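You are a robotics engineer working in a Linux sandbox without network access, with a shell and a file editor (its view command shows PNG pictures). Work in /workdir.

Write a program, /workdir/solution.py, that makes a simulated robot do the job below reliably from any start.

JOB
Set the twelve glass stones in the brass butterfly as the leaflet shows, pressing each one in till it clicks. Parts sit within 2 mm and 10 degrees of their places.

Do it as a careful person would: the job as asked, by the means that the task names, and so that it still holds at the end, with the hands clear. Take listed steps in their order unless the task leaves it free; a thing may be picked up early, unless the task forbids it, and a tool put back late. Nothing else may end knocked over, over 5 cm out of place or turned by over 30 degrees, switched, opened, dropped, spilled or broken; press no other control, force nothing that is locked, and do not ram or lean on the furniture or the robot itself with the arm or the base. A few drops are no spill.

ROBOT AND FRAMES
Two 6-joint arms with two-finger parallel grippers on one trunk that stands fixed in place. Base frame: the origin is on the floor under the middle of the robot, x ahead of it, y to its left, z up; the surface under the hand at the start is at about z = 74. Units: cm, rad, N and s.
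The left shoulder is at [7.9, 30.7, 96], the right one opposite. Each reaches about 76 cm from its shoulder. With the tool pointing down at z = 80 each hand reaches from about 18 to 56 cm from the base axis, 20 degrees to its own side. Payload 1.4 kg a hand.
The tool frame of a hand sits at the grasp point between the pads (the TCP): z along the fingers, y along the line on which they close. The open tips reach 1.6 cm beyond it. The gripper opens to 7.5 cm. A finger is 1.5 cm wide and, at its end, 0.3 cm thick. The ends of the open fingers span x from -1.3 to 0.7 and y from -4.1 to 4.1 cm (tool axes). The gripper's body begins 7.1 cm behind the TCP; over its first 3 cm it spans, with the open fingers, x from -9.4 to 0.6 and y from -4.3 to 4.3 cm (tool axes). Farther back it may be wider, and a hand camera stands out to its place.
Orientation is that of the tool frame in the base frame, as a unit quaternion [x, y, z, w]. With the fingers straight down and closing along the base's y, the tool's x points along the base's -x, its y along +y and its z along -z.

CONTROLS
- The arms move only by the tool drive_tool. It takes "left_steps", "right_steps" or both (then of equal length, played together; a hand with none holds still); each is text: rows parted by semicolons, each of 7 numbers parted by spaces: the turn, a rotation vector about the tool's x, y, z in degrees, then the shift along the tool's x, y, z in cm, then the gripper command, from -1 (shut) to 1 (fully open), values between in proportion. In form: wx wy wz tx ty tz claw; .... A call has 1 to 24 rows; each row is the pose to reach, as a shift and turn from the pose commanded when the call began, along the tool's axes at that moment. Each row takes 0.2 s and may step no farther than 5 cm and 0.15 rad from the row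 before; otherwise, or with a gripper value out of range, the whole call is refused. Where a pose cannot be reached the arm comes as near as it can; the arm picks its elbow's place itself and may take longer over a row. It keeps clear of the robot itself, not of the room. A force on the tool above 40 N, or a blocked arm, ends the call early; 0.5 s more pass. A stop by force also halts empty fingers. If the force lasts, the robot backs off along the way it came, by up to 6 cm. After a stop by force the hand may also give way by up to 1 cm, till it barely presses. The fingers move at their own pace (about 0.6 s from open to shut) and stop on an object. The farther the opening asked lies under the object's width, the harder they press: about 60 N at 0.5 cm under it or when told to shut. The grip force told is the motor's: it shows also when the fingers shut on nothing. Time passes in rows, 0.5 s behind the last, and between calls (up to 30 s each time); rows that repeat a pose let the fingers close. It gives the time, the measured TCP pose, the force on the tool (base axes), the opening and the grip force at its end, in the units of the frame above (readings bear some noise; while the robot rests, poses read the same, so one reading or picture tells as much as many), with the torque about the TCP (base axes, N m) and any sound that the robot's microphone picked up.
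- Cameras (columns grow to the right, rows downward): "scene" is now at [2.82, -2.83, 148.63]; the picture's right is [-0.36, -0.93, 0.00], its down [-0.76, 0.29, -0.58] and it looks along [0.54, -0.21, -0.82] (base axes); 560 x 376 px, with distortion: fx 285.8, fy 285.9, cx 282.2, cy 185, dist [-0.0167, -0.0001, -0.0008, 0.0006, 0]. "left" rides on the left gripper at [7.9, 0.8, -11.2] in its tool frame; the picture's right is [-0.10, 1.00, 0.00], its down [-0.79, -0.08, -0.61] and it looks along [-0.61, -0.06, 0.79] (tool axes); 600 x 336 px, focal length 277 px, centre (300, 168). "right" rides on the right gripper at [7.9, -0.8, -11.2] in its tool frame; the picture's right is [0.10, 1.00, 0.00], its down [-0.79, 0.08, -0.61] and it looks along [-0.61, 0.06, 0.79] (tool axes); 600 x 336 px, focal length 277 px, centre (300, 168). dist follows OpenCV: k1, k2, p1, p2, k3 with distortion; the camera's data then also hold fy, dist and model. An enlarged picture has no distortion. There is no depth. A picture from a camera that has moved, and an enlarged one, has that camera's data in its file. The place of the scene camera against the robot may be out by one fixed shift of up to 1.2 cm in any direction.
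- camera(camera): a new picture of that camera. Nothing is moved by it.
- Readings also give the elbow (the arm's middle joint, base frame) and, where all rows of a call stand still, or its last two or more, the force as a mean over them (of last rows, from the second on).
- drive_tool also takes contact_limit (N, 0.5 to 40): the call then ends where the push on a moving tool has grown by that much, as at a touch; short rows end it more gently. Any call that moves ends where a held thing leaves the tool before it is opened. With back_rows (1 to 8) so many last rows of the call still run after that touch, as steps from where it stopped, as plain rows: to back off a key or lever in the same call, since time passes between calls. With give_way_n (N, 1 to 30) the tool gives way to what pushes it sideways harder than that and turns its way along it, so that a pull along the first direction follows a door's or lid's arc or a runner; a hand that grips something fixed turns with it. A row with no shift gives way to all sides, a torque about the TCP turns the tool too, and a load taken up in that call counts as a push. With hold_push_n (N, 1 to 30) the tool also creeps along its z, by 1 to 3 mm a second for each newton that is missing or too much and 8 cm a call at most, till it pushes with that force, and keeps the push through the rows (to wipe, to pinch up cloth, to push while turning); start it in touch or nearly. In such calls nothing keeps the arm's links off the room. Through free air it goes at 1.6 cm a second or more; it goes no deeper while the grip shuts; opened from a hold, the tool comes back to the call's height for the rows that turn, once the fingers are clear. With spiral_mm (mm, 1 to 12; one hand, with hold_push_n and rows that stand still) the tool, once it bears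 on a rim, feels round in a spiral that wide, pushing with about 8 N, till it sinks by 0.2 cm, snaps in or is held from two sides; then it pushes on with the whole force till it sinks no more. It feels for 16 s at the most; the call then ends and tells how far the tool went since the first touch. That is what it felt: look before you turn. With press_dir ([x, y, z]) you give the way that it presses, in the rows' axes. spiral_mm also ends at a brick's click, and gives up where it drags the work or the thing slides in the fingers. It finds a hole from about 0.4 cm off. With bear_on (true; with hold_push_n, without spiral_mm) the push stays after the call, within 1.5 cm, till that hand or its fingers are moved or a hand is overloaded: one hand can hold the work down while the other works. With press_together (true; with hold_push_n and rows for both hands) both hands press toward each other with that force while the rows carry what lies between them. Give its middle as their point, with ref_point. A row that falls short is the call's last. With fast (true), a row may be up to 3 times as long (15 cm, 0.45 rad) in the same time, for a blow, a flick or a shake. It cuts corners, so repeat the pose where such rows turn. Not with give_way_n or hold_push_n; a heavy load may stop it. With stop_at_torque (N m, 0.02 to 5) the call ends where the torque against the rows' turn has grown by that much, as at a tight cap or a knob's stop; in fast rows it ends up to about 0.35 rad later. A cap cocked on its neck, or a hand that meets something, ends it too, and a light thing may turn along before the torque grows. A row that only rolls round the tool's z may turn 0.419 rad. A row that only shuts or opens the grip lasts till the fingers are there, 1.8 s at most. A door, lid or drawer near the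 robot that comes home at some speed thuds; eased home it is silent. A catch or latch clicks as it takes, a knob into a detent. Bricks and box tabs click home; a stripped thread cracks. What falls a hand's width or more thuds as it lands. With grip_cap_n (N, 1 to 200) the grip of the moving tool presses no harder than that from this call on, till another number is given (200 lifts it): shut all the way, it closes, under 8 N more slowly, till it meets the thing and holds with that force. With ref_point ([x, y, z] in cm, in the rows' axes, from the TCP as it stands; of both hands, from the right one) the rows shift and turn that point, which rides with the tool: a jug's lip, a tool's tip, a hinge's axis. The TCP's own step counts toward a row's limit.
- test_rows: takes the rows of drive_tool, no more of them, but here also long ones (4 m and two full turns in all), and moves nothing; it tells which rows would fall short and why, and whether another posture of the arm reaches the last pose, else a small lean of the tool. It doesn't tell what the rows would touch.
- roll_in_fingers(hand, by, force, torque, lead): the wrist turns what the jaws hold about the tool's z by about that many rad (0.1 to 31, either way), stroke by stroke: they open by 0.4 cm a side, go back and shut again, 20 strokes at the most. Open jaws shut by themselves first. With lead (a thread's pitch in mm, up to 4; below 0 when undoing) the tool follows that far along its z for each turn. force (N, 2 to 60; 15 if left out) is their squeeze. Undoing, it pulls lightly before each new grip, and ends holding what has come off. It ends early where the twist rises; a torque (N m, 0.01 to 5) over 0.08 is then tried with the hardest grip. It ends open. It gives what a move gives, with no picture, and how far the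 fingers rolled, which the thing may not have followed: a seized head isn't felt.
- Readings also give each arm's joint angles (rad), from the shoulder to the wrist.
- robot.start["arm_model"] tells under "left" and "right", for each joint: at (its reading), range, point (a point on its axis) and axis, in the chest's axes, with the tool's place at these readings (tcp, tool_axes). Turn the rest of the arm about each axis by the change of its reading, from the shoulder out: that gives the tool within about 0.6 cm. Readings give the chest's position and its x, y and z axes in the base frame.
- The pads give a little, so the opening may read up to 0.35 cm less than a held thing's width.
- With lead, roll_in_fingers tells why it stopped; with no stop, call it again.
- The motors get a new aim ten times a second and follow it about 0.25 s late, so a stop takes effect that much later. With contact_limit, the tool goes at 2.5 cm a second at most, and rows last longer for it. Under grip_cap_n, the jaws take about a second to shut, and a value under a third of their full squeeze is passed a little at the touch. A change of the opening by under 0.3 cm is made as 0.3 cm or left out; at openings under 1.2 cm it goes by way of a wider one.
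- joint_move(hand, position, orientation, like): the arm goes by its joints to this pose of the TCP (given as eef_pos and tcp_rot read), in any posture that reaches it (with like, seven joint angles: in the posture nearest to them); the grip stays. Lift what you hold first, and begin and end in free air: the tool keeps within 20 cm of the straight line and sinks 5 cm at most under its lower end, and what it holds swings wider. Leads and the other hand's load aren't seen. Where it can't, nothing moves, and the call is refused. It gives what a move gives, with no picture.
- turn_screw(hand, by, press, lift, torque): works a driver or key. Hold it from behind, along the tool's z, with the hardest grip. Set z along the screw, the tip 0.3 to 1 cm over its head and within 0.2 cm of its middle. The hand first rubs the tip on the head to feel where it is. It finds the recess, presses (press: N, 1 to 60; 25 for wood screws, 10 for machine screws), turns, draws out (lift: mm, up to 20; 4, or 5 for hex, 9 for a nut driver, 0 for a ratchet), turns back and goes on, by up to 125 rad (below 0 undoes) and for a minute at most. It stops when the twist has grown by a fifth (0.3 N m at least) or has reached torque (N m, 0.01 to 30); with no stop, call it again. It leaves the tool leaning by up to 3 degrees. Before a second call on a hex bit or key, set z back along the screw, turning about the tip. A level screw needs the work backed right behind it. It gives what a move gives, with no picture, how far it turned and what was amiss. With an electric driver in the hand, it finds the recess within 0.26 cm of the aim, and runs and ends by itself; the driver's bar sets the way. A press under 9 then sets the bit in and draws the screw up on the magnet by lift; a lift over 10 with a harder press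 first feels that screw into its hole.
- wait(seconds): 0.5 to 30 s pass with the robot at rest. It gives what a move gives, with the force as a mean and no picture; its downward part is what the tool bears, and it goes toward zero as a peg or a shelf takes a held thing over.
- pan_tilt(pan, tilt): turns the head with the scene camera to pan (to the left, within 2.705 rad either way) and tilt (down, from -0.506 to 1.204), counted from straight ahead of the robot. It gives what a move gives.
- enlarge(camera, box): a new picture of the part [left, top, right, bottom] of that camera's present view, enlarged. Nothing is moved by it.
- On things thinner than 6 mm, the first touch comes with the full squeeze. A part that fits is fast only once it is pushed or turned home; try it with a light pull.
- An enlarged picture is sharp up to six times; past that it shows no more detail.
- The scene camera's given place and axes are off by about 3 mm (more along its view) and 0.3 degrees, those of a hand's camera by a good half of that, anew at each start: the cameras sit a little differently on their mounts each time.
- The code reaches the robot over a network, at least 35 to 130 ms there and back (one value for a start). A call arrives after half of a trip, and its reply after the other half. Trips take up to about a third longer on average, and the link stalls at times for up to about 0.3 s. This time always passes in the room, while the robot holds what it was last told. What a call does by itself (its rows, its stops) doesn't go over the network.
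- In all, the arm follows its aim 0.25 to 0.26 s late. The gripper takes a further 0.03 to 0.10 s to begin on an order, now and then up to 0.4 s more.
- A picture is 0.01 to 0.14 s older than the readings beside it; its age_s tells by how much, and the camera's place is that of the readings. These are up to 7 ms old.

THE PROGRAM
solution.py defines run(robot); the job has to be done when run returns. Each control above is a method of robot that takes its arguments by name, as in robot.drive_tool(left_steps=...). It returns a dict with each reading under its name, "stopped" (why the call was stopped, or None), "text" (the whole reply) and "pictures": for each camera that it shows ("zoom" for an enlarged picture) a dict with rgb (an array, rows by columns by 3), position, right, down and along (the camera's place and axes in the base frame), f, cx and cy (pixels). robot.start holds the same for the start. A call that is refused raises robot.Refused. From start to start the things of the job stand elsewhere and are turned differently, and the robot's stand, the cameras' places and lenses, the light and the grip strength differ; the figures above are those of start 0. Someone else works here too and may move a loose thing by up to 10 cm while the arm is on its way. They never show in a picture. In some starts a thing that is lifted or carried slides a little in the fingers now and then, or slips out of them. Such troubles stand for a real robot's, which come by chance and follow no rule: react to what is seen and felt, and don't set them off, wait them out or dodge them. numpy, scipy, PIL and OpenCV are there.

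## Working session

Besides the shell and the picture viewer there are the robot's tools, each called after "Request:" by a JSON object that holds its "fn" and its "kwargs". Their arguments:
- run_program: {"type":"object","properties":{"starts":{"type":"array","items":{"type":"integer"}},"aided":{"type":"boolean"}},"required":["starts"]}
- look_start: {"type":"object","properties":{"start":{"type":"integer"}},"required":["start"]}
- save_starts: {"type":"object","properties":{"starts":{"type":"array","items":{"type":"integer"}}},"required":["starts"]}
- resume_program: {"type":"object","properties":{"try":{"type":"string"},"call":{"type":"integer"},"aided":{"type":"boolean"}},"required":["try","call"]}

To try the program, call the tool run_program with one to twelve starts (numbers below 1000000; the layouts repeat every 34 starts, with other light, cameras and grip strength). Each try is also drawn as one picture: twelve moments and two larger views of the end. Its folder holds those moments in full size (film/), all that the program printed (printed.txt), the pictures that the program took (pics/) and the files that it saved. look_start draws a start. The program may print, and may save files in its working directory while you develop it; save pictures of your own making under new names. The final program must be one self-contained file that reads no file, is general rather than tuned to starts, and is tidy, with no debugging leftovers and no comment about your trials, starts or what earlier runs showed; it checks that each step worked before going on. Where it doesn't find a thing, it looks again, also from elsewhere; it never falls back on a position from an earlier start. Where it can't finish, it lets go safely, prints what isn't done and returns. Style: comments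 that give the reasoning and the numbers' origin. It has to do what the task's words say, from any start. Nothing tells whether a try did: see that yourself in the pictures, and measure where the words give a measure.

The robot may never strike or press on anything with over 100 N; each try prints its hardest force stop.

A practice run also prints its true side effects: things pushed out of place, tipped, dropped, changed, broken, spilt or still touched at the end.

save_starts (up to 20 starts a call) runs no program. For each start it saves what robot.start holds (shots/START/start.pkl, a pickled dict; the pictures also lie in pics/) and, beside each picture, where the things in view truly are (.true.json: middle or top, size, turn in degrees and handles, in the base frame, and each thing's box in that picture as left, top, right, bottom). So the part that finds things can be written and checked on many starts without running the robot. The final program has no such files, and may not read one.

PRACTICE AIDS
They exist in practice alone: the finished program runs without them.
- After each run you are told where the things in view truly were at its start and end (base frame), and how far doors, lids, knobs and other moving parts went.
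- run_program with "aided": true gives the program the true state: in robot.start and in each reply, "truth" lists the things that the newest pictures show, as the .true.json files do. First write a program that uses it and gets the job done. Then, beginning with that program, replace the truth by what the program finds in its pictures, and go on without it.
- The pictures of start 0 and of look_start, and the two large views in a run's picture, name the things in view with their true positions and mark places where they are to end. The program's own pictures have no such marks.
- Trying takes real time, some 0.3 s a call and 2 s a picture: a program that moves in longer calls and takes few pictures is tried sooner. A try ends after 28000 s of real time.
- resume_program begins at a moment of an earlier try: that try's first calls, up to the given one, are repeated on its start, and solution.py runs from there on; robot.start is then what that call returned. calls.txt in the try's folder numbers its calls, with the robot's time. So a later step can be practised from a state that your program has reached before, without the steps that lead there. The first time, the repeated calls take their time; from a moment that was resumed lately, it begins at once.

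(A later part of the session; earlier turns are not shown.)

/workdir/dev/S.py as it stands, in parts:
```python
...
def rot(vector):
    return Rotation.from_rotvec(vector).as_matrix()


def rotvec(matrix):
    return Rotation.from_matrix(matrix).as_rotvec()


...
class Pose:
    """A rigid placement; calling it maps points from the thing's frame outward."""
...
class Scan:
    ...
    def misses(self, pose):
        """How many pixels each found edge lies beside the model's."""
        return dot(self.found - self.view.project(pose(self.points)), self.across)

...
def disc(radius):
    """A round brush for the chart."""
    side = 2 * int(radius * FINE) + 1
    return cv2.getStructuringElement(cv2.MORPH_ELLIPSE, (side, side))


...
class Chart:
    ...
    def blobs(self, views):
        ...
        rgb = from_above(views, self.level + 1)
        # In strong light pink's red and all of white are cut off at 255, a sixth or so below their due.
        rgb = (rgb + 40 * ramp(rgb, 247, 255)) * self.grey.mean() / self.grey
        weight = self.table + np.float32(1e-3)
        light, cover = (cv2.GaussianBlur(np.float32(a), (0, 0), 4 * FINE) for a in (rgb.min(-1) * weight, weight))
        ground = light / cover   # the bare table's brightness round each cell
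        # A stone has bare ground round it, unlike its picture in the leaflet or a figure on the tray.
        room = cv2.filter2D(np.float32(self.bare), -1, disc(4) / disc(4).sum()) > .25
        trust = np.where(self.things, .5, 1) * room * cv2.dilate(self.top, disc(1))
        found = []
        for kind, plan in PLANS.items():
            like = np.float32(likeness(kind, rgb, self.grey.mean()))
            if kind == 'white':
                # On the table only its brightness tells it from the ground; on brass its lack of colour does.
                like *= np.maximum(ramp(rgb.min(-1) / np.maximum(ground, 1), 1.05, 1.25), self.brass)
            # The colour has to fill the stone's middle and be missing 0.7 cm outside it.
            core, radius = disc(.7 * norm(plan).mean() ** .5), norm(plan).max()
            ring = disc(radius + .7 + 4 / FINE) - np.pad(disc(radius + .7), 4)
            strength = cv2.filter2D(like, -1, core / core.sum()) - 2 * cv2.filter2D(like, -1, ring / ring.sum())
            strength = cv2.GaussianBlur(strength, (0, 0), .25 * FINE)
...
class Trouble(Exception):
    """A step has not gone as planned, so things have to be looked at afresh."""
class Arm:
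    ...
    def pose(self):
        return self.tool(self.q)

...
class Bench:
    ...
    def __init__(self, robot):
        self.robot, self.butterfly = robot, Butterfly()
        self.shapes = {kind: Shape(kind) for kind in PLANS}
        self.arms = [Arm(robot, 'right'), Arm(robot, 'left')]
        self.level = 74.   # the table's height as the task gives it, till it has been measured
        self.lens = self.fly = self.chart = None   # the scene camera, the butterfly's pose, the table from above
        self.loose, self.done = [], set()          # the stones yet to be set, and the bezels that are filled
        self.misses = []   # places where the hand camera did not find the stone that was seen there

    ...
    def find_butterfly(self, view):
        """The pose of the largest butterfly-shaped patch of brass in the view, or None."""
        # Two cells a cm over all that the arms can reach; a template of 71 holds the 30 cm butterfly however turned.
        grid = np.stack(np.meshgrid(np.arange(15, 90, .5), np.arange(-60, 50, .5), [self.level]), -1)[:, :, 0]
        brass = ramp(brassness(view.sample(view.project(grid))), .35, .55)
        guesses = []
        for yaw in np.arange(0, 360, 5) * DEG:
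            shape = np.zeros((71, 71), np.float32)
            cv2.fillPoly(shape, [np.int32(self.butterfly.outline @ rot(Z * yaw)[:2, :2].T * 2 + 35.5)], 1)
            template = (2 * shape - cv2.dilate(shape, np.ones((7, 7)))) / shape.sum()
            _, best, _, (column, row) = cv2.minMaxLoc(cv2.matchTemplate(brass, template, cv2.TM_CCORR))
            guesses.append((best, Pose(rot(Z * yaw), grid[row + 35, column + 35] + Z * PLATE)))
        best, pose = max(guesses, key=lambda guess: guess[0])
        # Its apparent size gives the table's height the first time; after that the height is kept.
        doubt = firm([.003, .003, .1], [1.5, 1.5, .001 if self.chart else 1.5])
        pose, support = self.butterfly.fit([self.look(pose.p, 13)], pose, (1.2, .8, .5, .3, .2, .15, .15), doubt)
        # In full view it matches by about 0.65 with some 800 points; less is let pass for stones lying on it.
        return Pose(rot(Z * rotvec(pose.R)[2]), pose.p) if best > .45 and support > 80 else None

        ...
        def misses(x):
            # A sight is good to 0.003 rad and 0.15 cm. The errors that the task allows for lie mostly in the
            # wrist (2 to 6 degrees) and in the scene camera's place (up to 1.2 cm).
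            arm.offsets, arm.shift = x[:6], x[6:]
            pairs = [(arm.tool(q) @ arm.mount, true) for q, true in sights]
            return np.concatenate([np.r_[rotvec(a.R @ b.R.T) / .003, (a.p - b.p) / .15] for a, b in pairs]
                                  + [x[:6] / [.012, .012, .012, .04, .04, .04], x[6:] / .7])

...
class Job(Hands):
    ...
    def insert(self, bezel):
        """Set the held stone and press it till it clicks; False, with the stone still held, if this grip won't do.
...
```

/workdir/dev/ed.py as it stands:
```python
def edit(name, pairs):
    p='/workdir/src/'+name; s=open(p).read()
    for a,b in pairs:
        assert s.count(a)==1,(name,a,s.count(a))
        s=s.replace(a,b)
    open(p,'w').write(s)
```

```bash
cd /workdir && sed -n 280,382p src/60_job.py; cat fin.sh mk.sh
```

```text
            for cost, spot in self.resting_places(arm, stone, then if upright and then else arm):
                for heading in self.bearing(arm, spot) + np.arange(-90, 91, 30) * DEG:
                    R = hand_turn(heading, lean)
                    lowest = min((held(shape.corners) @ R[2]).min(), (fingers @ R[2]).min() - .1)
                    tool = Pose(R, spot - R @ held(MIDDLE) * [1, 1, 0] - lowest * Z)
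                    # A stone that needs another turn needs room for the hand to lean both ways.
                    later = [] if upright else [Pose(rot(Z * heading), spot) @ grip_pose(other, .4)
                                                for other in LEANS[[1, -2]]]
                    cramp = sum(min(5, arm.effort(pose) + relief.cost(pose, fingers)) for pose in later)
                    options.append((cost + arm.effort(tool) + relief.cost(tool.moved(.2 * Z), fingers) + cramp, tool))
            option = self.first_allowed(arm, options)
            if option:
                break
        tool = option[1] if option else stone.taken   # with no free spot, it goes back where it came from
        note('  put down at', (tool @ held)(MIDDLE), 'lean %.0f tilt %.0f cost %.1f' % (lean / DEG, tilt_of(tool.R @ held.R), option[0] if option else -1))
        self.go(arm, tool.moved(Z * 1.2))
        # 3 N bend the joints by about 0.8 cm, more than the doubt about the ground's height.
        arm.follow([arm.pushing(tool.moved(Z * up), -force * Z, held(MIDDLE))
                    for up, force in ((.9, 0), (.6, 0), (.3, 0), (0, 0), (0, 1), (0, 2), (0, 2.5), (0, 2.5))])
        stone.middle, stone.moves = (arm.pose @ held)(MIDDLE), stone.moves + 1
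        self.release(arm)

    def release(self, arm):
        """Take the strain off the arm, so that it does not jerk, then open a little and rise."""
        self.load = None
        arm.ease_to(arm.q)
        arm.grip(arm.width + PLAY)
        arm.line(arm.pose.moved(Z * 3), .8)

    def move(self, stone, bezel=None):
        """Take the stone and set it in the bezel if this grip allows it; else put it down in a better way."""
        setter = self.arm_for(stone.middle if bezel is None else self.seat(bezel))
        first = setter if self.distance(setter, stone.middle) < 57 else self.arm_for(stone.middle)
        for arm in sorted(self.arms, key=lambda arm: arm is not first):
            # Leaning as far as it may, a hand gets to the table 70 cm from its arm's base.
            if self.distance(arm, stone.middle) < 71 and self.pick(arm, stone, bezel):
                if bezel is None or not self.insert(bezel):
                    self.put_down(setter)
                return
        raise Trouble(f'neither hand can get at the {stone.shape.kind} stone')


# ---------------------------------------------------------------- the job

class Job(Hands):
    """Setting the stones one after the other, and carrying on after trouble."""

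    def __init__(self, robot):
        super().__init__(robot)
        self.stale, self.troubles = True, 0     # whether the table has to be looked at afresh, and how often so far
        self.home, self.drags = None, 0         # where the butterfly lay before it was drawn nearer, and how often
        self.attempts = collections.Counter()   # how often a stone has been tried in each bezel

    def sight(self, arm, bezel, views):
        """The butterfly's pose as the arm, standing where it does, has to take it."""
        seat = BEZELS[bezel][1]
        fly, support = self.see_butterfly(views, seat)
        note('  sight', int(support), fly(seat) - self.fly(seat), (rotvec(fly.R @ self.fly.R.T) / DEG).round(1))
        if support < 100:   # a true fit has 250 points or more, even at the tip of a wing
            raise Trouble('the butterfly is not where it was seen')
        self.fly = Pose(rot(Z * rotvec(fly.R)[2]), np.r_[fly.p[:2], self.fly.p[2]])
        return fly

    def insert(self, bezel):
        """Set the held stone and press it till it clicks; False, with the stone still held, if this grip won't do.

        After two attempts in one grip, the fault more likely lies with the grip or with what was seen.
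        """
        arm, stone, _ = self.load
        shape, places = stone.shape, self.places(bezel)
        for attempt in range(2):
            cost, place = self.seating(arm, shape, self.load[2], places, self.relief(stone))
            if cost > 7 + 2 * stone.moves:   # a new grip would be less trouble
                note('  no seating', cost)
                return False
            places, above = [place], (self.fly @ place).moved(Z * 1.2) @ self.load[2].inv
            if attempt:
                arm.line(above, .5)
            else:
                note('  seating cost %.1f lean %.0f q' % (cost, -np.arcsin(above.R[2, 0]) / DEG), arm.solve(above)[0])
                self.go(arm, above)
            views = [arm.look(), arm.look(self.seat(bezel) + Z, 4)]
            self.check_load(views[1], .25)
            seat, held = self.sight(arm, bezel, views) @ place, self.load[2]
            arm.clicked = False
            try:
                self.work_in(bezel, seat)
                self.press(arm, seat @ held.inv, held.p, self.attempts[bezel])
            finally:
                # Whatever else happens, a stone that has clicked must not be lifted again.
                if arm.clicked:
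                    self.done.add(bezel)
                    self.loose.remove(stone)
                    self.load = None
            note('  attempt', attempt, 'clicked', arm.clicked)
            if arm.clicked:
                self.release(arm)
                return True
        raise Trouble(f'the {shape.kind} stone does not click in')

    def work_in(self, bezel, seat):
        """Bring the stone into its bezel as one does by hand: one corner first, against the wall, then flat.

cd /workdir; cat src/*.py | grep -v '^ *note(' > solution.py; python3 -c "import ast;ast.parse(open('solution.py').read())"
cd /workdir; cat src/*.py dev/x0.py dev/$1.py > solution.py; python3 -c "import ast;ast.parse(open('solution.py').read())"
```

```bash
cd /workdir && python3 - <<'EOF'
import sys
sys.path.insert(0,'dev')
from ed import edit
edit('60_job.py', [("""                return
        raise Trouble(f'neither hand can get at the {stone.shape.kind} stone')
""","""                return
        self.misses.append(stone.middle)   # it may be no stone at all, and must not hide the true one for good
        raise Trouble(f'neither hand can get at the {stone.shape.kind} stone')
""")])
edit('50_bench.py', [("# places where the hand camera did not find the stone that was seen there","# places where the hands did not find, or could not get at, a stone that was seen there"),
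("""        # In full view it matches by about 0.65 with some 800 points; less is let pass for stones lying on it.
        return Pose(rot(Z * rotvec(pose.R)[2]), pose.p) if best > .45 and support > 80 else None""",
"""        # In full view it matches by 0.5 to 0.85, as the light is, with some 800 points; other things stay under 0.1.
        return Pose(rot(Z * rotvec(pose.R)[2]), pose.p) if best > .3 and support > 80 else None""")])
edit('36_chart.py', [("""        trust = np.where(self.things, .5, 1) * room * cv2.dilate(self.top, disc(1))
""","""        trust = np.where(self.things, .5, 1) * room * cv2.dilate(self.top, disc(1))
        # At the chart's own border, what looks small may be the corner of something large.
        trust *= cv2.erode(np.ones_like(self.top), disc(1.5), borderValue=0)
""")])
EOF
sh fin.sh; cp solution.py dev/S.py; awk 'length>120' solution.py | head; python3 dev/u1.py 032_start248:5 | tail -20; ls runs | tail -12
```

```text
032_start248:5 [60.325 -0.323 73.064] [184.875 181.344 172.594] board 435.8611111111111 [(0.99, 'blue', [39.3, -24.7]), (0.99, 'green', [51.7, 5.3]), (0.99, 'blue', [31.7, -3.7]), (0.98, 'green', [51.3, -18.3]), (0.98, 'purple', [36.0, 27.0]), (0.94, 'red', [33.3, -11.5]), (0.94, 'white', [60.7, -4.0]), (0.92, 'red', [60.7, 9.0]), (0.9, 'pink', [43.8, 20.5]), (0.74, 'pink', [48.8, -11.2]), (0.71, 'black', [61.0, 2.8]), (0.6, 'white', [46.2, -14.0]), (0.34, 'black', [50.3, 5.2]), (0.23, 'black', [77.7, -50.7]), (0.22, 'white', [60.3, 35.8]), (0.21, 'black', [41.0, 30.7])]
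026_start110
026_start111
026_start112
026_start113
032_start107
032_start108
032_start221
032_start235
032_start248
032_start259
032_start272
032_start287
```

Request:
{"fn": "run_program", "kwargs": {"starts": [114,115,116,117,118,119,120,121,122,123,124,125]}}

```text
start 114: the program ran to its end; ended at 881 s after 581 calls; force stops 0; side effects: none; picture: runs/033_start114/film.png
truly, at the start (base frame, cm): brass butterfly middle [50.8, -8.6, 74.3], turned -179.0 degrees; oval purple stone middle [21.3, -21.4, 74.7], turned -81.0 degrees; long black stone middle [29.3, 4.0, 75.5], turned 171.0 degrees; large round blue stone middle [57.8, 4.0, 74.7], turned 2.0 degrees; large round blue stone middle [30.3, -2.8, 75.5], turned 81.0 degrees; square pink stone middle [41.2, -17.1, 75.2], turned -63.0 degrees; square pink stone middle [32.0, -29.4, 75.5], turned -42.0 degrees; medium round red stone middle [25.7, 9.4, 74.7], turned 139.0 degrees; medium round red stone middle [42.3, -21.9, 74.7], turned -106.0 degrees; six-sided green stone middle [49.9, 8.1, 74.7], turned -126.0 degrees; six-sided green stone middle [36.2, -35.7, 74.7], turned -35.0 degrees; small round white stone middle [50.7, -24.4, 74.7], turned -42.0 degrees; small round white stone middle [56.1, -8.1, 75.0], turned -105.0 degrees; brass candle holder middle [33.7, 17.5, 75.6], turned -90.0 degrees; beige bead board middle [29.7, -13.0, 74.4], turned -90.0 degrees; daisy figure middle [39.7, 17.5, 77.1], turned -90.0 degrees
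truly, at the end (base frame, cm): brass butterfly middle [50.7, -8.9, 74.3], turned -179.0 degrees; oval purple stone middle [50.8, -11.0, 75.0], turned -178.0 degrees; long black stone middle [50.6, -6.0, 75.0], turned -179.0 degrees; large round blue stone middle [56.0, -11.9, 75.0], turned -21.0 degrees; large round blue stone middle [45.6, -12.2, 75.0], turned 46.0 degrees; square pink stone middle [60.2, -14.8, 75.1], turned 2.0 degrees; square pink stone middle [41.6, -15.3, 75.1], turned 1.0 degrees; medium round red stone middle [41.5, -11.5, 75.0], turned 91.0 degrees; medium round red stone middle [60.1, -11.0, 75.0], turned -88.0 degrees; six-sided green stone middle [55.0, -5.1, 75.0], turned -179.0 degrees; six-sided green stone middle [46.2, -5.4, 75.0], turned 1.0 degrees; small round white stone middle [43.7, -2.3, 75.0], turned 1.0 degrees; small round white stone middle [57.3, -2.0, 75.0], turned -88.0 degrees; pink mailer left front ear middle [26.5, -62.8, 74.1], turned to -0.0 degrees (shut 90.0, open 0.0); pink mailer left inner wall middle [34.7, -54.6, 74.1], turned to -0.0 degrees (shut 90.0, open 0.0); pink mailer left wall top middle [34.7, -58.0, 74.1], turned to -0.0 degrees (shut 90.0, open 0.0)
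truly, parts that move: pink mailer left front ear turns from 90 (shut) to 0 (open) degrees: -0 at the start, -0 to -0 on the way, -0 at the end; pink mailer left inner wall turns from 90 (shut) to 0 (open) degrees: -0 at the start, -0 to -0 on the way, -0 at the end; pink mailer left wall top turns from 90 (shut) to 0 (open) degrees: -0 at the start, -0 to -0 on the way, -0 at the end
All twelve stones are set.

start 115: the program ran to its end; ended at 999 s after 648 calls; force stops 0; side effects: none; picture: runs/033_start115/film.png
truly, at the start (base frame, cm): brass butterfly middle [53.6, -8.0, 74.3], turned -90.0 degrees; oval purple stone middle [44.6, -33.0, 74.7], turned -132.0 degrees; long black stone middle [43.5, -9.4, 74.7], turned -91.0 degrees; large round blue stone middle [55.9, 13.9, 74.7], turned -32.0 degrees; large round blue stone middle [29.2, -2.2, 75.5], turned 97.0 degrees; square pink stone middle [49.2, -8.6, 75.4], turned 177.0 degrees; square pink stone middle [27.7, -30.2, 74.7], turned -11.0 degrees; medium round red stone middle [53.3, -23.8, 74.7], turned 60.0 degrees; medium round red stone middle [57.5, -9.0, 75.3], turned -177.0 degrees; six-sided green stone middle [43.6, -3.1, 74.9], turned -111.0 degrees; six-sided green stone middle [58.0, -1.9, 75.4], turned -126.0 degrees; small round white stone middle [46.2, 6.5, 74.7], turned -150.0 degrees; small round white stone middle [44.6, -15.1, 75.0], turned -166.0 degrees; beige bead board middle [34.7, -8.0, 74.4], turned -90.0 degrees; brass candle holder middle [38.7, 22.5, 75.6], turned -90.0 degrees; daisy figure middle [44.7, 22.5, 77.1], turned -90.0 degrees
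truly, at the end (base frame, cm): brass butterfly middle [53.2, -7.2, 74.3], turned -88.0 degrees; oval purple stone middle [55.4, -7.1, 75.0], turned -88.0 degrees; long black stone middle [50.4, -7.3, 75.0], turned -89.0 degrees; large round blue stone middle [56.3, -1.9, 75.0], turned -65.0 degrees; large round blue stone middle [56.6, -12.3, 75.0], turned 70.0 degrees; square pink stone middle [59.1, 2.3, 75.1], turned -89.0 degrees; square pink stone middle [59.7, -16.3, 75.1], turned -88.0 degrees; medium round red stone middle [55.9, -16.4, 75.0], turned 92.0 degrees; medium round red stone middle [55.3, 2.2, 75.0], turned -89.0 degrees; six-sided green stone middle [49.7, -11.7, 75.0], turned -89.0 degrees; six-sided green stone middle [49.5, -2.9, 75.0], turned -149.0 degrees; small round white stone middle [46.7, -14.2, 75.0], turned -155.0 degrees; small round white stone middle [46.3, -0.6, 75.0], turned -157.0 degrees; pink mailer left front ear middle [31.5, -57.8, 74.1], turned to -0.0 degrees (shut 90.0, open 0.0); pink mailer front wall middle [31.4, -68.0, 74.1], turned to 0.0 degrees (shut 90.0, open 0.0); pink mailer left wall top middle [39.7, -53.0, 74.1], turned to -0.0 degrees (shut 90.0, open 0.0)
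truly, parts that move: pink mailer left front ear turns from 90 (shut) to 0 (open) degrees: -0 at the start, -0 to -0 on the way, -0 at the end; pink mailer front wall turns from 90 (shut) to 0 (open) degrees: 0 at the start, 0 to 0 on the way, 0 at the end; pink mailer left wall top turns from 90 (shut) to 0 (open) degrees: -0 at the start, -0 to -0 on the way, -0 at the end; pink mailer left inner wall turns from 90 (shut) to 0 (open) degrees: -0 at the start, -0 to -0 on the way, -0 at the end; pink mailer left outer wall turns from 90 (shut) to 0 (open) degrees: -0 at the start, -0 to -0 on the way, -0 at the end
All twelve stones are set.

start 116: the program ran to its end; ended at 859 s after 566 calls; force stops 0; side effects: none; picture: runs/033_start116/film.png
truly, at the start (base frame, cm): brass butterfly middle [54.0, 5.4, 74.3], turned 101.0 degrees; oval purple stone middle [48.2, 6.4, 75.0], turned 0.0 degrees; long black stone middle [53.4, -23.4, 74.7], turned 50.0 degrees; large round blue stone middle [31.2, 20.9, 74.7], turned 84.0 degrees; large round blue stone middle [32.5, -8.6, 75.5], turned 109.0 degrees; square pink stone middle [39.7, 7.7, 75.5], turned 111.0 degrees; square pink stone middle [39.3, 3.9, 75.5], turned -28.0 degrees; medium round red stone middle [50.2, -11.8, 74.7], turned 23.0 degrees; medium round red stone middle [26.0, -22.1, 74.7], turned 63.0 degrees; six-sided green stone middle [63.0, -14.9, 74.7], turned -157.0 degrees; six-sided green stone middle [37.2, -26.7, 74.7], turned -137.0 degrees; small round white stone middle [27.2, 9.1, 74.7], turned -108.0 degrees; small round white stone middle [26.1, -4.4, 74.7], turned -18.0 degrees; beige bead board middle [34.7, -3.0, 74.4], turned -90.0 degrees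; brass candle holder middle [38.7, 27.5, 75.6], turned -90.0 degrees; daisy figure middle [44.7, 27.5, 77.1], turned -90.0 degrees
truly, at the end (base frame, cm): brass butterfly middle [53.6, 5.3, 74.3], turned 102.0 degrees; oval purple stone middle [51.5, 4.8, 75.0], turned -78.0 degrees; long black stone middle [56.4, 5.9, 75.0], turned 102.0 degrees; large round blue stone middle [49.4, 9.7, 75.0], turned 79.0 degrees; large round blue stone middle [51.6, -0.5, 75.0], turned 102.0 degrees; square pink stone middle [45.7, 13.1, 75.1], turned -168.0 degrees; square pink stone middle [49.5, -5.1, 75.1], turned -78.0 degrees; medium round red stone middle [53.3, -4.3, 75.0], turned 35.0 degrees; medium round red stone middle [49.4, 13.9, 75.0], turned 125.0 degrees; six-sided green stone middle [58.1, 1.7, 75.0], turned -138.0 degrees; six-sided green stone middle [56.3, 10.4, 75.0], turned -78.0 degrees; small round white stone middle [58.8, 13.3, 75.0], turned 12.0 degrees; small round white stone middle [61.6, 0.1, 75.0], turned -54.0 degrees; pink mailer left front ear middle [31.5, -52.7, 74.1], turned to -0.0 degrees (shut 90.0, open 0.0); pink mailer front wall middle [31.4, -63.0, 74.1], turned to 0.0 degrees (shut 90.0, open 0.0); pink mailer left outer wall middle [39.7, -51.5, 74.1], turned to -0.0 degrees (shut 90.0, open 0.0)
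truly, parts that move: pink mailer front wall turns from 90 (shut) to 0 (open) degrees: 0 at the start, 0 to 0 on the way, 0 at the end; pink mailer right front ear turns from 90 (shut) to 0 (open) degrees: -0 at the start, -0 to -0 on the way, -0 at the end; pink mailer left front ear turns from 90 (shut) to 0 (open) degrees: -0 at the start, -0 to -0 on the way, -0 at the end; pink mailer left outer wall turns from 90 (shut) to 0 (open) degrees: -0 at the start, -0 to -0 on the way, -0 at the end; pink mailer left inner wall turns from 90 (shut) to 0 (open) degrees: -0 at the start, -0 to -0 on the way, -0 at the end; pink mailer left lid wing turns from 90 (shut) to 0 (open) degrees: 0 at the start, 0 to 0 on the way, 0 at the end; pink mailer left wall top turns from 90 (shut) to 0 (open) degrees: -0 at the start, -0 to -0 on the way, -0 at the end
All twelve stones are set.

start 117: the program ran to its end; ended at 888 s after 590 calls; force stops 0; side effects: none; picture: runs/033_start117/film.png
truly, at the start (base frame, cm): brass butterfly middle [55.1, -19.2, 74.3], turned 87.0 degrees; oval purple stone middle [60.9, -2.5, 74.7], turned -29.0 degrees; long black stone middle [40.8, -29.3, 74.7], turned -110.0 degrees; large round blue stone middle [42.6, -21.0, 74.7], turned 157.0 degrees; large round blue stone middle [50.0, -14.4, 75.3], turned 85.0 degrees; square pink stone middle [29.9, 4.4, 75.5], turned 160.0 degrees; square pink stone middle [29.6, -22.0, 75.5], turned -35.0 degrees; medium round red stone middle [55.1, 3.3, 74.7], turned -112.0 degrees; medium round red stone middle [56.1, -3.3, 74.7], turned -149.0 degrees; six-sided green stone middle [55.0, -8.5, 75.0], turned 117.0 degrees; six-sided green stone middle [27.4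, -17.3, 75.2], turned 84.0 degrees; small round white stone middle [50.9, -2.7, 74.7], turned -124.0 degrees; small round white stone middle [48.4, -28.0, 75.0], turned -92.0 degrees; brass candle holder middle [38.7, 38.4, 75.6], turned -90.0 degrees; brass candle holder middle [38.7, 33.1, 75.6], turned -90.0 degrees; ladybird figure middle [44.7, 38.4, 77.4], turned -90.0 degrees
truly, at the end (base frame, cm): brass butterfly middle [54.7, -19.4, 74.3], turned 87.0 degrees; oval purple stone middle [52.5, -19.3, 75.0], turned -93.0 degrees; long black stone middle [57.5, -19.5, 75.0], turned -93.0 degrees; large round blue stone middle [51.3, -24.5, 75.0], turned 155.0 degrees; large round blue stone middle [51.7, -14.1, 75.0], turned 88.0 degrees; square pink stone middle [48.9, -9.9, 75.1], turned 87.0 degrees; square pink stone middle [48.1, -28.4, 75.1], turned -93.0 degrees; medium round red stone middle [52.7, -10.0, 75.0], turned -115.0 degrees; medium round red stone middle [51.9, -28.6, 75.0], turned -160.0 degrees; six-sided green stone middle [58.1, -24.0, 75.0], turned 147.0 degrees; six-sided green stone middle [58.5, -15.2, 75.0], turned 27.0 degrees; small round white stone middle [61.1, -26.5, 75.0], turned -137.0 degrees; small round white stone middle [61.7, -12.9, 75.0], turned -160.0 degrees; pink mailer left front ear middle [31.5, -57.8, 74.1], turned to -0.0 degrees (shut 90.0, open 0.0); pink mailer front wall middle [31.4, -68.0, 74.1], turned to 0.0 degrees (shut 90.0, open 0.0); pink mailer left outer wall middle [39.7, -56.5, 74.1], turned to -0.0 degrees (shut 90.0, open 0.0)
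truly, parts that move: pink mailer left front ear turns from 90 (shut) to 0 (open) degrees: -0 at the start, -0 to -0 on the way, -0 at the end; pink mailer front wall turns from 90 (shut) to 0 (open) degrees: 0 at the start, 0 to 0 on the way, 0 at the end; pink mailer left outer wall turns from 90 (shut) to 0 (open) degrees: -0 at the start, -0 to -0 on the way, -0 at the end; pink mailer left inner wall turns from 90 (shut) to 0 (open) degrees: -0 at the start, -0 to -0 on the way, -0 at the end; pink mailer left wall top turns from 90 (shut) to 0 (open) degrees: -0 at the start, -0 to -0 on the way, -0 at the end
Looking afresh: the green stone is not where it was seen.
Looking afresh: the green stone does not click in.
All twelve stones are set.

start 118: the program ran to its end; ended at 938 s after 626 calls; force stops 0; side effects: none; picture: runs/033_start118/film.png
truly, at the start (base frame, cm): brass butterfly middle [61.1, -14.6, 74.3], turned -105.0 degrees; oval purple stone middle [50.0, -36.9, 74.7], turned -78.0 degrees; long black stone middle [60.1, -31.1, 74.7], turned -120.0 degrees; large round blue stone middle [33.3, 12.5, 74.7], turned -145.0 degrees; large round blue stone middle [46.6, -7.7, 75.5], turned 108.0 degrees; square pink stone middle [50.9, -20.2, 75.0], turned 173.0 degrees; square pink stone middle [51.5, 2.8, 74.7], turned 51.0 degrees; medium round red stone middle [38.9, -20.1, 75.5], turned -159.0 degrees; medium round red stone middle [52.9, -31.4, 74.7], turned -69.0 degrees; six-sided green stone middle [46.9, 10.9, 74.7], turned 80.0 degrees; six-sided green stone middle [40.8, -13.2, 75.5], turned -165.0 degrees; small round white stone middle [59.5, 2.4, 74.7], turned -78.0 degrees; small round white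 stone middle [30.8, -23.1, 74.7], turned 116.0 degrees; pink mailer left front ear middle [36.5, -62.8, 74.1], turned to -0.0 degrees (shut 90.0, open 0.0); brass candle holder middle [43.7, 22.8, 75.6], turned -90.0 degrees; pink mailer left inner wall middle [44.7, -54.6, 74.1], turned to -0.0 degrees (shut 90.0, open 0.0)
truly, at the end (base frame, cm): brass butterfly middle [61.1, -14.7, 74.3], turned -106.0 degrees; oval purple stone middle [63.2, -15.3, 75.0], turned -106.0 degrees; long black stone middle [58.4, -13.9, 75.0], turned -106.0 degrees; large round blue stone middle [62.8, -20.6, 75.0], turned 119.0 degrees; large round blue stone middle [65.6, -10.6, 75.0], turned 74.0 degrees; square pink stone middle [64.5, -25.3, 75.1], turned 164.0 degrees; square pink stone middle [69.6, -7.5, 75.1], turned -16.0 degrees; medium round red stone middle [66.0, -6.4, 75.0], turned -173.0 degrees; medium round red stone middle [60.9, -24.3, 75.0], turned -83.0 degrees; six-sided green stone middle [56.4, -17.9, 75.0], turned -45.0 degrees; six-sided green stone middle [58.9, -9.5, 75.0], turned -167.0 degrees; small round white stone middle [52.8, -19.4, 75.0], turned -173.0 degrees; small round white stone middle [56.5, -6.3, 75.0], turned 74.0 degrees; pink mailer left front ear middle [36.5, -62.8, 74.1], turned to -0.0 degrees (shut 90.0, open 0.0); pink mailer front wall middle [36.4, -73.0, 74.1], turned to 0.0 degrees (shut 90.0, open 0.0); pink mailer left inner wall middle [44.7, -54.6, 74.1], turned to -0.0 degrees (shut 90.0, open 0.0)
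truly, parts that move: pink mailer left front ear turns from 90 (shut) to 0 (open) degrees: -0 at the start, -0 to -0 on the way, -0 at the end; pink mailer left inner wall turns from 90 (shut) to 0 (open) degrees: -0 at the start, -0 to -0 on the way, -0 at the end; pink mailer front wall turns from 90 (shut) to 0 (open) degrees: 0 at the start, 0 to 0 on the way, 0 at the end; pink mailer left wall top turns from 90 (shut) to 0 (open) degrees: -0 at the start, -0 to -0 on the way, -0 at the end
All twelve stones are set.

start 119: the program ran to its end; ended at 1124 s after 708 calls; force stops 0; side effects: none; picture: runs/033_start119/film.png
truly, at the start (base frame, cm): brass butterfly middle [55.9, -7.1, 74.3], turned -95.0 degrees; oval purple stone middle [35.0, -34.6, 74.7], turned -155.0 degrees; long black stone middle [53.3, -14.7, 75.0], turned 139.0 degrees; large round blue stone middle [52.9, 12.8, 74.7], turned 160.0 degrees; large round blue stone middle [60.2, -27.3, 74.7], turned 10.0 degrees; square pink stone middle [46.9, -11.5, 75.0], turned -30.0 degrees; square pink stone middle [40.3, -6.7, 75.5], turned -16.0 degrees; medium round red stone middle [45.9, -7.8, 74.9], turned 37.0 degrees; medium round red stone middle [27.4, -3.3, 74.7], turned -168.0 degrees; six-sided green stone middle [42.4, -2.6, 74.7], turned -147.0 degrees; six-sided green stone middle [56.7, -5.2, 75.0], turned 161.0 degrees; small round white stone middle [27.2, -10.7, 74.7], turned -100.0 degrees; small round white stone middle [36.5, -4.3, 75.5], turned -77.0 degrees; brass candle holder middle [38.7, 22.5, 75.6], turned -90.0 degrees; daisy figure middle [44.7, 22.5, 77.1], turned -90.0 degrees; brass candle holder middle [38.7, 27.8, 75.6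], turned -90.0 degrees
truly, at the end (base frame, cm): brass butterfly middle [55.3, -6.9, 74.3], turned -94.0 degrees; oval purple stone middle [57.5, -7.1, 75.0], turned -94.0 degrees; long black stone middle [52.5, -6.8, 75.2], turned 86.0 degrees; large round blue stone middle [58.9, -2.0, 75.0], turned 131.0 degrees; large round blue stone middle [58.1, -12.4, 75.0], turned 19.0 degrees; square pink stone middle [60.8, -16.7, 75.1], turned -94.0 degrees; square pink stone middle [62.2, 1.9, 75.1], turned -5.0 degrees; medium round red stone middle [58.4, 2.2, 75.0], turned -50.0 degrees; medium round red stone middle [57.0, -16.4, 75.0], turned 63.0 degrees; six-sided green stone middle [51.4, -11.1, 75.0], turned -94.0 degrees; six-sided green stone middle [52.0, -2.3, 75.0], turned 146.0 degrees; small round white stone middle [48.1, -13.3, 75.0], turned 175.0 degrees; small round white stone middle [49.1, 0.3, 75.0], turned -95.0 degrees; pink mailer left front ear middle [31.5, -57.8, 74.1], turned to -0.0 degrees (shut 90.0, open 0.0); pink mailer front wall middle [31.4, -68.0, 74.1], turned to 0.0 degrees (shut 90.0, open 0.0); pink mailer left wall top middle [39.7, -53.0, 74.1], turned to -0.0 degrees (shut 90.0, open 0.0)
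truly, parts that move: pink mailer left front ear turns from 90 (shut) to 0 (open) degrees: -0 at the start, -0 to -0 on the way, -0 at the end; pink mailer front wall turns from 90 (shut) to 0 (open) degrees: 0 at the start, 0 to 0 on the way, 0 at the end; pink mailer left wall top turns from 90 (shut) to 0 (open) degrees: -0 at the start, -0 to -0 on the way, -0 at the end; pink mailer left inner wall turns from 90 (shut) to 0 (open) degrees: -0 at the start, -0 to -0 on the way, -0 at the end; pink mailer left outer wall turns from 90 (shut) to 0 (open) degrees: -0 at the start, -0 to -0 on the way, -0 at the end
Looking afresh: the white stone does not click in.
All twelve stones are set.

start 120: the program ran to its end; ended at 721 s after 480 calls; force stops 0; side effects: none; picture: runs/033_start120/film.png
truly, at the start (base frame, cm): brass butterfly middle [44.1, -0.2, 74.3], turned 93.0 degrees; oval purple stone middle [32.6, 6.6, 74.7], turned 82.0 degrees; long black stone middle [38.9, -7.6, 75.3], turned 26.0 degrees; large round blue stone middle [28.9, 14.0, 74.7], turned 126.0 degrees; large round blue stone middle [40.6, -26.8, 74.7], turned -24.0 degrees; square pink stone middle [41.2, 3.4, 75.4], turned -12.0 degrees; square pink stone middle [23.0, 15.5, 74.7], turned -19.0 degrees; medium round red stone middle [26.5, -20.8, 75.5], turned 38.0 degrees; medium round red stone middle [25.0, 6.3, 75.5], turned 57.0 degrees; six-sided green stone middle [43.8, 1.2, 75.2], turned 48.0 degrees; six-sided green stone middle [40.6, -17.2, 74.7], turned 47.0 degrees; small round white stone middle [20.0, 7.2, 75.5], turned 104.0 degrees; small round white stone middle [25.5, -36.6, 74.7], turned 142.0 degrees; beige bead board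 middle [24.7, -8.0, 74.4], turned -90.0 degrees; daisy figure middle [34.7, 22.5, 77.1], turned -90.0 degrees; brass candle holder middle [28.7, 22.5, 75.6], turned -90.0 degrees
truly, at the end (base frame, cm): brass butterfly middle [44.0, -0.8, 74.3], turned 92.0 degrees; oval purple stone middle [41.8, -0.8, 75.0], turned 92.0 degrees; long black stone middle [46.8, -0.7, 75.0], turned -88.0 degrees; large round blue stone middle [40.6, 4.4, 75.0], turned 92.0 degrees; large round blue stone middle [40.9, -6.0, 75.0], turned 2.0 degrees; square pink stone middle [38.1, -10.2, 75.1], turned -88.0 degrees; square pink stone middle [37.5, 8.4, 75.1], turned 0.0 degrees; medium round red stone middle [41.9, -10.1, 75.0], turned 25.0 degrees; medium round red stone middle [41.3, 8.5, 75.0], turned 46.0 degrees; six-sided green stone middle [47.5, 3.8, 75.0], turned 92.0 degrees; six-sided green stone middle [47.7, -5.0, 75.0], turned 32.0 degrees; small round white stone middle [50.9, -7.4, 75.0], turned 24.0 degrees; small round white stone middle [50.5, 6.2, 75.0], turned 114.0 degrees; pink mailer left front ear middle [21.5, -57.8, 74.1], turned to -0.0 degrees (shut 90.0, open 0.0); pink mailer left wall top middle [29.7, -53.0, 74.1], turned to -0.0 degrees (shut 90.0, open 0.0); pink mailer left outer wall middle [29.7, -56.5, 74.1], turned to -0.0 degrees (shut 90.0, open 0.0)
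truly, parts that move: pink mailer left front ear turns from 90 (shut) to 0 (open) degrees: -0 at the start, -0 to -0 on the way, -0 at the end; pink mailer left inner wall turns from 90 (shut) to 0 (open) degrees: -0 at the start, -0 to -0 on the way, -0 at the end; pink mailer front wall turns from 90 (shut) to 0 (open) degrees: 0 at the start, 0 to 0 on the way, 0 at the end; pink mailer left wall top turns from 90 (shut) to 0 (open) degrees: -0 at the start, -0 to -0 on the way, -0 at the end; pink mailer left outer wall turns from 90 (shut) to 0 (open) degrees: -0 at the start, -0 to -0 on the way, -0 at the end; pink mailer left lid wing turns from 90 (shut) to 0 (open) degrees: 0 at the start, 0 to 0 on the way, 0 at the end; pink mailer left back ear turns from 90 (shut) to 0 (open) degrees: 0 at the start, 0 to 0 on the way, 0 at the end
Looking afresh: the green stone is not where it was seen.
All twelve stones are set.

start 121: the program ran to its end; ended at 963 s after 617 calls; force stops 0; side effects: none; picture: runs/033_start121/film.png
truly, at the start (base frame, cm): brass butterfly middle [55.3, -4.3, 74.3], turned 7.0 degrees; oval purple stone middle [45.2, -3.9, 75.4], turned -91.0 degrees; long black stone middle [53.4, -22.1, 74.7], turned 104.0 degrees; large round blue stone middle [32.9, 10.3, 74.7], turned -172.0 degrees; large round blue stone middle [32.0, 1.4, 75.5], turned -6.0 degrees; square pink stone middle [25.9, -8.4, 74.7], turned 110.0 degrees; square pink stone middle [36.6, -26.9, 75.5], turned -67.0 degrees; medium round red stone middle [43.5, 8.6, 74.7], turned 30.0 degrees; medium round red stone middle [42.1, -22.2, 74.7], turned -60.0 degrees; six-sided green stone middle [59.3, -15.5, 74.7], turned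 -116.0 degrees; six-sided green stone middle [50.9, -28.8, 74.7], turned 109.0 degrees; small round white stone middle [36.5, -44.3, 74.7], turned -63.0 degrees; beige bead board middle [34.7, -13.0, 74.4], turned -90.0 degrees; brass candle holder middle [38.7, 17.5, 75.6], turned -90.0 degrees; daisy figure middle [44.7, 17.5, 77.1], turned -90.0 degrees; brass candle holder middle [38.7, 22.8, 75.6], turned -90.0 degrees
truly, at the end (base frame, cm): brass butterfly middle [55.6, -4.8, 74.3], turned 6.0 degrees; oval purple stone middle [55.4, -2.7, 75.0], turned 6.0 degrees; long black stone middle [55.9, -7.7, 75.0], turned -174.0 degrees; large round blue stone middle [60.4, -1.1, 75.0], turned 141.0 degrees; large round blue stone middle [50.1, -2.2, 75.0], turned -39.0 degrees; square pink stone middle [64.2, 2.3, 75.1], turned -174.0 degrees; square pink stone middle [45.7, 0.3, 75.1], turned -85.0 degrees; medium round red stone middle [64.6, -1.5, 75.0], turned 6.0 degrees; medium round red stone middle [46.1, -3.5, 75.0], turned -39.0 degrees; six-sided green stone middle [60.3, -8.0, 75.0], turned -114.0 degrees; six-sided green stone middle [51.6, -8.9, 75.0], turned 126.0 degrees; small round white stone middle [63.1, -10.8, 75.0], turned -38.0 degrees; small round white stone middle [49.5, -12.2, 75.0], turned 164.0 degrees; pink mailer left front ear middle [31.5, -62.8, 74.1], turned to -0.0 degrees (shut 90.0, open 0.0); pink mailer left inner wall middle [39.7, -54.6, 74.1], turned to -0.0 degrees (shut 90.0, open 0.0); pink mailer left wall top middle [39.7, -58.0, 74.1], turned to -0.0 degrees (shut 90.0, open 0.0)
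truly, parts that move: pink mailer left front ear turns from 90 (shut) to 0 (open) degrees: -0 at the start, -0 to -0 on the way, -0 at the end; pink mailer left inner wall turns from 90 (shut) to 0 (open) degrees: -0 at the start, -0 to -0 on the way, -0 at the end; pink mailer left wall top turns from 90 (shut) to 0 (open) degrees: -0 at the start, -0 to -0 on the way, -0 at the end; pink mailer left outer wall turns from 90 (shut) to 0 (open) degrees: -0 at the start, -0 to -0 on the way, -0 at the end; pink mailer front wall turns from 90 (shut) to 0 (open) degrees: 0 at the start, 0 to 0 on the way, 0 at the end; pink mailer left back ear turns from 90 (shut) to 0 (open) degrees: 0 at the start, 0 to 0 on the way, 0 at the end
All twelve stones are set.

start 122: the program ran to its end; ended at 719 s after 485 calls; force stops 0; side effects: none; picture: runs/033_start122/film.png
truly, at the start (base frame, cm): brass butterfly middle [45.0, -16.6, 74.3], turned -87.0 degrees; oval purple stone middle [38.2, 6.5, 74.7], turned -24.0 degrees; long black stone middle [43.0, -5.6, 74.7], turned 159.0 degrees; large round blue stone middle [25.1, -3.8, 75.5], turned -152.0 degrees; large round blue stone middle [35.4, -29.2, 74.7], turned 89.0 degrees; square pink stone middle [48.9, -39.6, 74.7], turned 169.0 degrees; square pink stone middle [35.5, -1.4, 74.7], turned 86.0 degrees; medium round red stone middle [33.0, 7.9, 74.7], turned -166.0 degrees; medium round red stone middle [34.6, -17.6, 74.7], turned -24.0 degrees; six-sided green stone middle [41.5, -14.4, 75.3], turned 67.0 degrees; six-sided green stone middle [23.4, -35.6, 74.7], turned -102.0 degrees; small round white stone middle [50.6, -14.4, 74.7], turned -26.0 degrees; small round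 white stone middle [39.7, -19.6, 75.0], turned 37.0 degrees; daisy figure middle [34.7, 17.5, 77.1], turned -90.0 degrees; brass candle holder middle [28.7, 17.5, 75.6], turned -90.0 degrees; cream candle middle [40.7, 17.5, 77.9], turned -90.0 degrees
truly, at the end (base frame, cm): brass butterfly middle [44.6, -17.1, 74.3], turned -86.0 degrees; oval purple stone middle [46.7, -16.9, 75.0], turned -86.0 degrees; long black stone middle [41.8, -17.3, 75.0], turned 94.0 degrees; large round blue stone middle [48.1, -22.0, 75.0], turned 140.0 degrees; large round blue stone middle [47.3, -11.7, 75.0], turned 117.0 degrees; square pink stone middle [51.4, -25.9, 75.1], turned -175.0 degrees; square pink stone middle [50.0, -7.3, 75.1], turned 4.0 degrees; medium round red stone middle [47.7, -26.2, 75.0], turned 162.0 degrees; medium round red stone middle [46.2, -7.6, 75.0], turned -19.0 degrees; six-sided green stone middle [40.6, -13.0, 75.0], turned 154.0 degrees; six-sided green stone middle [41.3, -21.8, 75.0], turned -146.0 degrees; small round white stone middle [38.4, -24.4, 75.0], turned -18.0 degrees; small round white stone middle [37.3, -10.8, 75.0], turned 4.0 degrees; pink mailer left front ear middle [21.5, -62.8, 74.1], turned to -0.0 degrees (shut 90.0, open 0.0); pink mailer left inner wall middle [29.7, -54.6, 74.1], turned to -0.0 degrees (shut 90.0, open 0.0); pink mailer left wall top middle [29.7, -58.0, 74.1], turned to -0.0 degrees (shut 90.0, open 0.0)
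truly, parts that move: pink mailer left inner wall turns from 90 (shut) to 0 (open) degrees: -0 at the start, -0 to -0 on the way, -0 at the end; pink mailer left wall top turns from 90 (shut) to 0 (open) degrees: -0 at the start, -0 to -0 on the way, -0 at the end; pink mailer left outer wall turns from 90 (shut) to 0 (open) degrees: -0 at the start, -0 to -0 on the way, -0 at the end; pink mailer left front ear turns from 90 (shut) to 0 (open) degrees: -0 at the start, -0 to -0 on the way, -0 at the end; pink mailer left lid wing turns from 90 (shut) to 0 (open) degrees: 0 at the start, 0 to 0 on the way, 0 at the end
All twelve stones are set.

start 123: the program ran to its end; ended at 970 s after 655 calls; force stops 1, the hardest at 43 N; side effects: none; picture: runs/033_start123/film.png
truly, at the start (base frame, cm): brass butterfly middle [59.0, -13.1, 74.3], turned -88.0 degrees; oval purple stone middle [44.2, -23.9, 75.2], turned -65.0 degrees; long black stone middle [49.7, -1.0, 74.7], turned -85.0 degrees; large round blue stone middle [33.6, -19.6, 75.5], turned -124.0 degrees; large round blue stone middle [39.5, -12.5, 75.5], turned 155.0 degrees; square pink stone middle [33.1, -37.8, 74.7], turned 155.0 degrees; square pink stone middle [39.7, 6.5, 75.2], turned -52.0 degrees; medium round red stone middle [38.6, -7.0, 75.5], turned -164.0 degrees; medium round red stone middle [61.2, -27.6, 74.7], turned -98.0 degrees; six-sided green stone middle [59.6, 7.8, 74.7], turned -51.0 degrees; six-sided green stone middle [47.9, -11.6, 74.7], turned 56.0 degrees; small round white stone middle [55.3, -33.5, 74.7], turned -81.0 degrees; small round white stone middle [52.9, 5.0, 74.7], turned 88.0 degrees; beige bead board middle [38.1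, -12.1, 74.4], turned -93.0 degrees; brass candle holder middle [43.7, 17.5, 75.6], turned -90.0 degrees; brass candle holder middle [43.7, 22.8, 75.6], turned -90.0 degrees
truly, at the end (base frame, cm): brass butterfly middle [59.1, -13.6, 74.3], turned -90.0 degrees; oval purple stone middle [61.3, -13.6, 75.0], turned -88.0 degrees; long black stone middle [56.3, -13.7, 75.0], turned -90.0 degrees; large round blue stone middle [62.3, -18.8, 75.0], turned -157.0 degrees; large round blue stone middle [62.3, -8.4, 75.0], turned 135.0 degrees; square pink stone middle [65.3, -22.9, 75.1], turned -179.0 degrees; square pink stone middle [65.2, -4.3, 75.1], turned 180.0 degrees; medium round red stone middle [61.4, -4.3, 75.0], turned 180.0 degrees; medium round red stone middle [61.5, -22.9, 75.0], turned -112.0 degrees; six-sided green stone middle [55.5, -18.1, 75.0], turned -149.0 degrees; six-sided green stone middle [55.5, -9.3, 75.0], turned 90.0 degrees; small round white stone middle [52.4, -20.5, 75.0], turned -89.0 degrees; small round white stone middle [52.4, -6.9, 75.0], turned 68.0 degrees; pink mailer left front ear middle [36.5, -62.8, 74.1], turned to -0.0 degrees (shut 90.0, open 0.0); pink mailer front wall middle [36.4, -73.0, 74.1], turned to 0.0 degrees (shut 90.0, open 0.0); pink mailer left inner wall middle [44.7, -54.6, 74.1], turned to -0.0 degrees (shut 90.0, open 0.0)
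truly, parts that move: pink mailer left front ear turns from 90 (shut) to 0 (open) degrees: -0 at the start, -0 to -0 on the way, -0 at the end; pink mailer left inner wall turns from 90 (shut) to 0 (open) degrees: -0 at the start, -0 to -0 on the way, -0 at the end; pink mailer front wall turns from 90 (shut) to 0 (open) degrees: 0 at the start, 0 to 0 on the way, 0 at the end; pink mailer left wall top turns from 90 (shut) to 0 (open) degrees: -0 at the start, -0 to -0 on the way, -0 at the end
Looking afresh: stopped in row 4 (right hand): the force on the tool passed its limit at 43 N (the readings are from after the stop); the commanded pose is now the measured one.
Looking afresh: the white stone is not where it was seen.
All twelve stones are set.

start 124: the program ran to its end; ended at 821 s after 589 calls; force stops 0; side effects: none; picture: runs/033_start124/film.png
truly, at the start (base frame, cm): brass butterfly middle [48.8, -15.5, 74.3], turned -88.0 degrees; oval purple stone middle [41.7, -21.0, 75.3], turned -105.0 degrees; long black stone middle [52.0, -6.0, 75.4], turned 11.0 degrees; large round blue stone middle [31.6, -14.9, 75.5], turned -179.0 degrees; large round blue stone middle [50.8, -42.9, 74.7], turned -95.0 degrees; square pink stone middle [41.4, -38.1, 74.7], turned -175.0 degrees; square pink stone middle [23.0, -25.5, 75.2], turned 62.0 degrees; medium round red stone middle [48.6, -30.3, 74.7], turned -163.0 degrees; medium round red stone middle [47.6, -15.6, 75.4], turned -65.0 degrees; six-sided green stone middle [46.2, 3.7, 74.7], turned 9.0 degrees; six-sided green stone middle [53.9, -15.6, 75.0], turned -173.0 degrees; small round white stone middle [31.6, 4.6, 74.7], turned 114.0 degrees; small round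 white stone middle [22.2, -7.9, 74.7], turned -42.0 degrees; brass candle holder middle [33.7, 12.5, 75.6], turned -90.0 degrees; daisy figure middle [39.7, 12.5, 77.1], turned -90.0 degrees; brass candle holder middle [33.7, 17.8, 75.6], turned -90.0 degrees
truly, at the end (base frame, cm): brass butterfly middle [48.4, -15.6, 74.3], turned -87.0 degrees; oval purple stone middle [50.6, -15.5, 75.0], turned -87.0 degrees; long black stone middle [45.6, -15.7, 75.0], turned -87.0 degrees; large round blue stone middle [51.3, -10.2, 75.0], turned 160.0 degrees; large round blue stone middle [51.8, -20.6, 75.0], turned -64.0 degrees; square pink stone middle [54.1, -6.0, 75.1], turned -177.0 degrees; square pink stone middle [55.1, -24.6, 75.1], turned 3.0 degrees; medium round red stone middle [50.3, -6.2, 75.0], turned -132.0 degrees; medium round red stone middle [51.3, -24.8, 75.0], turned -87.0 degrees; six-sided green stone middle [44.6, -11.4, 75.0], turned 32.0 degrees; six-sided green stone middle [45.0, -20.2, 75.0], turned -147.0 degrees; small round white stone middle [41.3, -9.2, 75.0], turned 92.0 degrees; small round white stone middle [42.0, -22.7, 75.0], turned -64.0 degrees; pink mailer left front ear middle [26.5, -67.8, 74.1], turned to -0.0 degrees (shut 90.0, open 0.0); pink mailer left inner wall middle [34.7, -59.6, 74.1], turned to -0.0 degrees (shut 90.0, open 0.0); pink mailer left wall top middle [34.7, -63.0, 74.1], turned to -0.0 degrees (shut 90.0, open 0.0)
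truly, parts that move: pink mailer left inner wall turns from 90 (shut) to 0 (open) degrees: -0 at the start, -0 to -0 on the way, -0 at the end; pink mailer left wall top turns from 90 (shut) to 0 (open) degrees: -0 at the start, -0 to -0 on the way, -0 at the end; pink mailer left outer wall turns from 90 (shut) to 0 (open) degrees: -0 at the start, -0 to -0 on the way, -0 at the end; pink mailer left front ear turns from 90 (shut) to 0 (open) degrees: -0 at the start, -0 to -0 on the way, -0 at the end; pink mailer left lid wing turns from 90 (shut) to 0 (open) degrees: 0 at the start, 0 to 0 on the way, 0 at the end
Looking afresh: the purple stone does not click in.
Looking afresh: the pink stone does not click in.
Looking afresh: the white stone is not where it was seen.
All twelve stones are set.

start 125: the program ran to its end; ended at 939 s after 634 calls; force stops 0; side effects: none; picture: runs/033_start125/film.png
truly, at the start (base frame, cm): brass butterfly middle [58.6, -13.0, 74.3], turned -90.0 degrees; oval purple stone middle [48.7, 4.3, 74.7], turned 159.0 degrees; long black stone middle [51.3, -18.1, 75.3], turned -8.0 degrees; large round blue stone middle [44.3, -21.3, 75.5], turned 11.0 degrees; large round blue stone middle [32.8, 0.1, 75.1], turned 120.0 degrees; square pink stone middle [52.9, 2.4, 74.7], turned -42.0 degrees; square pink stone middle [53.6, -29.0, 74.7], turned -180.0 degrees; medium round red stone middle [32.1, -17.7, 74.7], turned 73.0 degrees; medium round red stone middle [40.0, -23.3, 75.5], turned -70.0 degrees; six-sided green stone middle [58.7, -3.5, 75.0], turned -18.0 degrees; six-sided green stone middle [43.4, -37.1, 74.7], turned 169.0 degrees; small round white stone middle [50.3, -32.8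, 74.7], turned 173.0 degrees; small round white stone middle [58.4, 3.5, 74.7], turned 139.0 degrees; beige bead board middle [39.7, -13.0, 74.4], turned -90.0 degrees; brass candle holder middle [43.7, 17.5, 75.6], turned -90.0 degrees; brass candle holder middle [43.7, 22.8, 75.6], turned -90.0 degrees
truly, at the end (base frame, cm): brass butterfly middle [58.5, -13.4, 74.3], turned -91.0 degrees; oval purple stone middle [60.7, -13.4, 75.0], turned 89.0 degrees; long black stone middle [55.7, -13.3, 75.0], turned -91.0 degrees; large round blue stone middle [61.8, -8.3, 75.0], turned -1.0 degrees; large round blue stone middle [61.6, -18.7, 75.0], turned -46.0 degrees; square pink stone middle [64.9, -4.2, 75.1], turned -91.0 degrees; square pink stone middle [64.5, -22.8, 75.1], turned 179.0 degrees; medium round red stone middle [60.7, -22.7, 75.0], turned 22.0 degrees; medium round red stone middle [61.1, -4.1, 75.0], turned -69.0 degrees; six-sided green stone middle [55.0, -8.9, 75.0], turned -32.0 degrees; six-sided green stone middle [54.8, -17.7, 75.0], turned 149.0 degrees; small round white stone middle [51.9, -6.5, 75.0], turned 179.0 degrees; small round white stone middle [51.7, -20.1, 75.0], turned 66.0 degrees; pink mailer left front ear middle [36.5, -62.8, 74.1], turned to -0.0 degrees (shut 90.0, open 0.0); pink mailer front wall middle [36.4, -73.0, 74.1], turned to 0.0 degrees (shut 90.0, open 0.0); pink mailer left inner wall middle [44.7, -54.6, 74.1], turned to -0.0 degrees (shut 90.0, open 0.0)
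truly, parts that move: pink mailer left front ear turns from 90 (shut) to 0 (open) degrees: -0 at the start, -0 to -0 on the way, -0 at the end; pink mailer left inner wall turns from 90 (shut) to 0 (open) degrees: -0 at the start, -0 to -0 on the way, -0 at the end; pink mailer left wall top turns from 90 (shut) to 0 (open) degrees: -0 at the start, -0 to -0 on the way, -0 at the end; pink mailer front wall turns from 90 (shut) to 0 (open) degrees: 0 at the start, 0 to 0 on the way, 0 at the end
All twelve stones are set.
```

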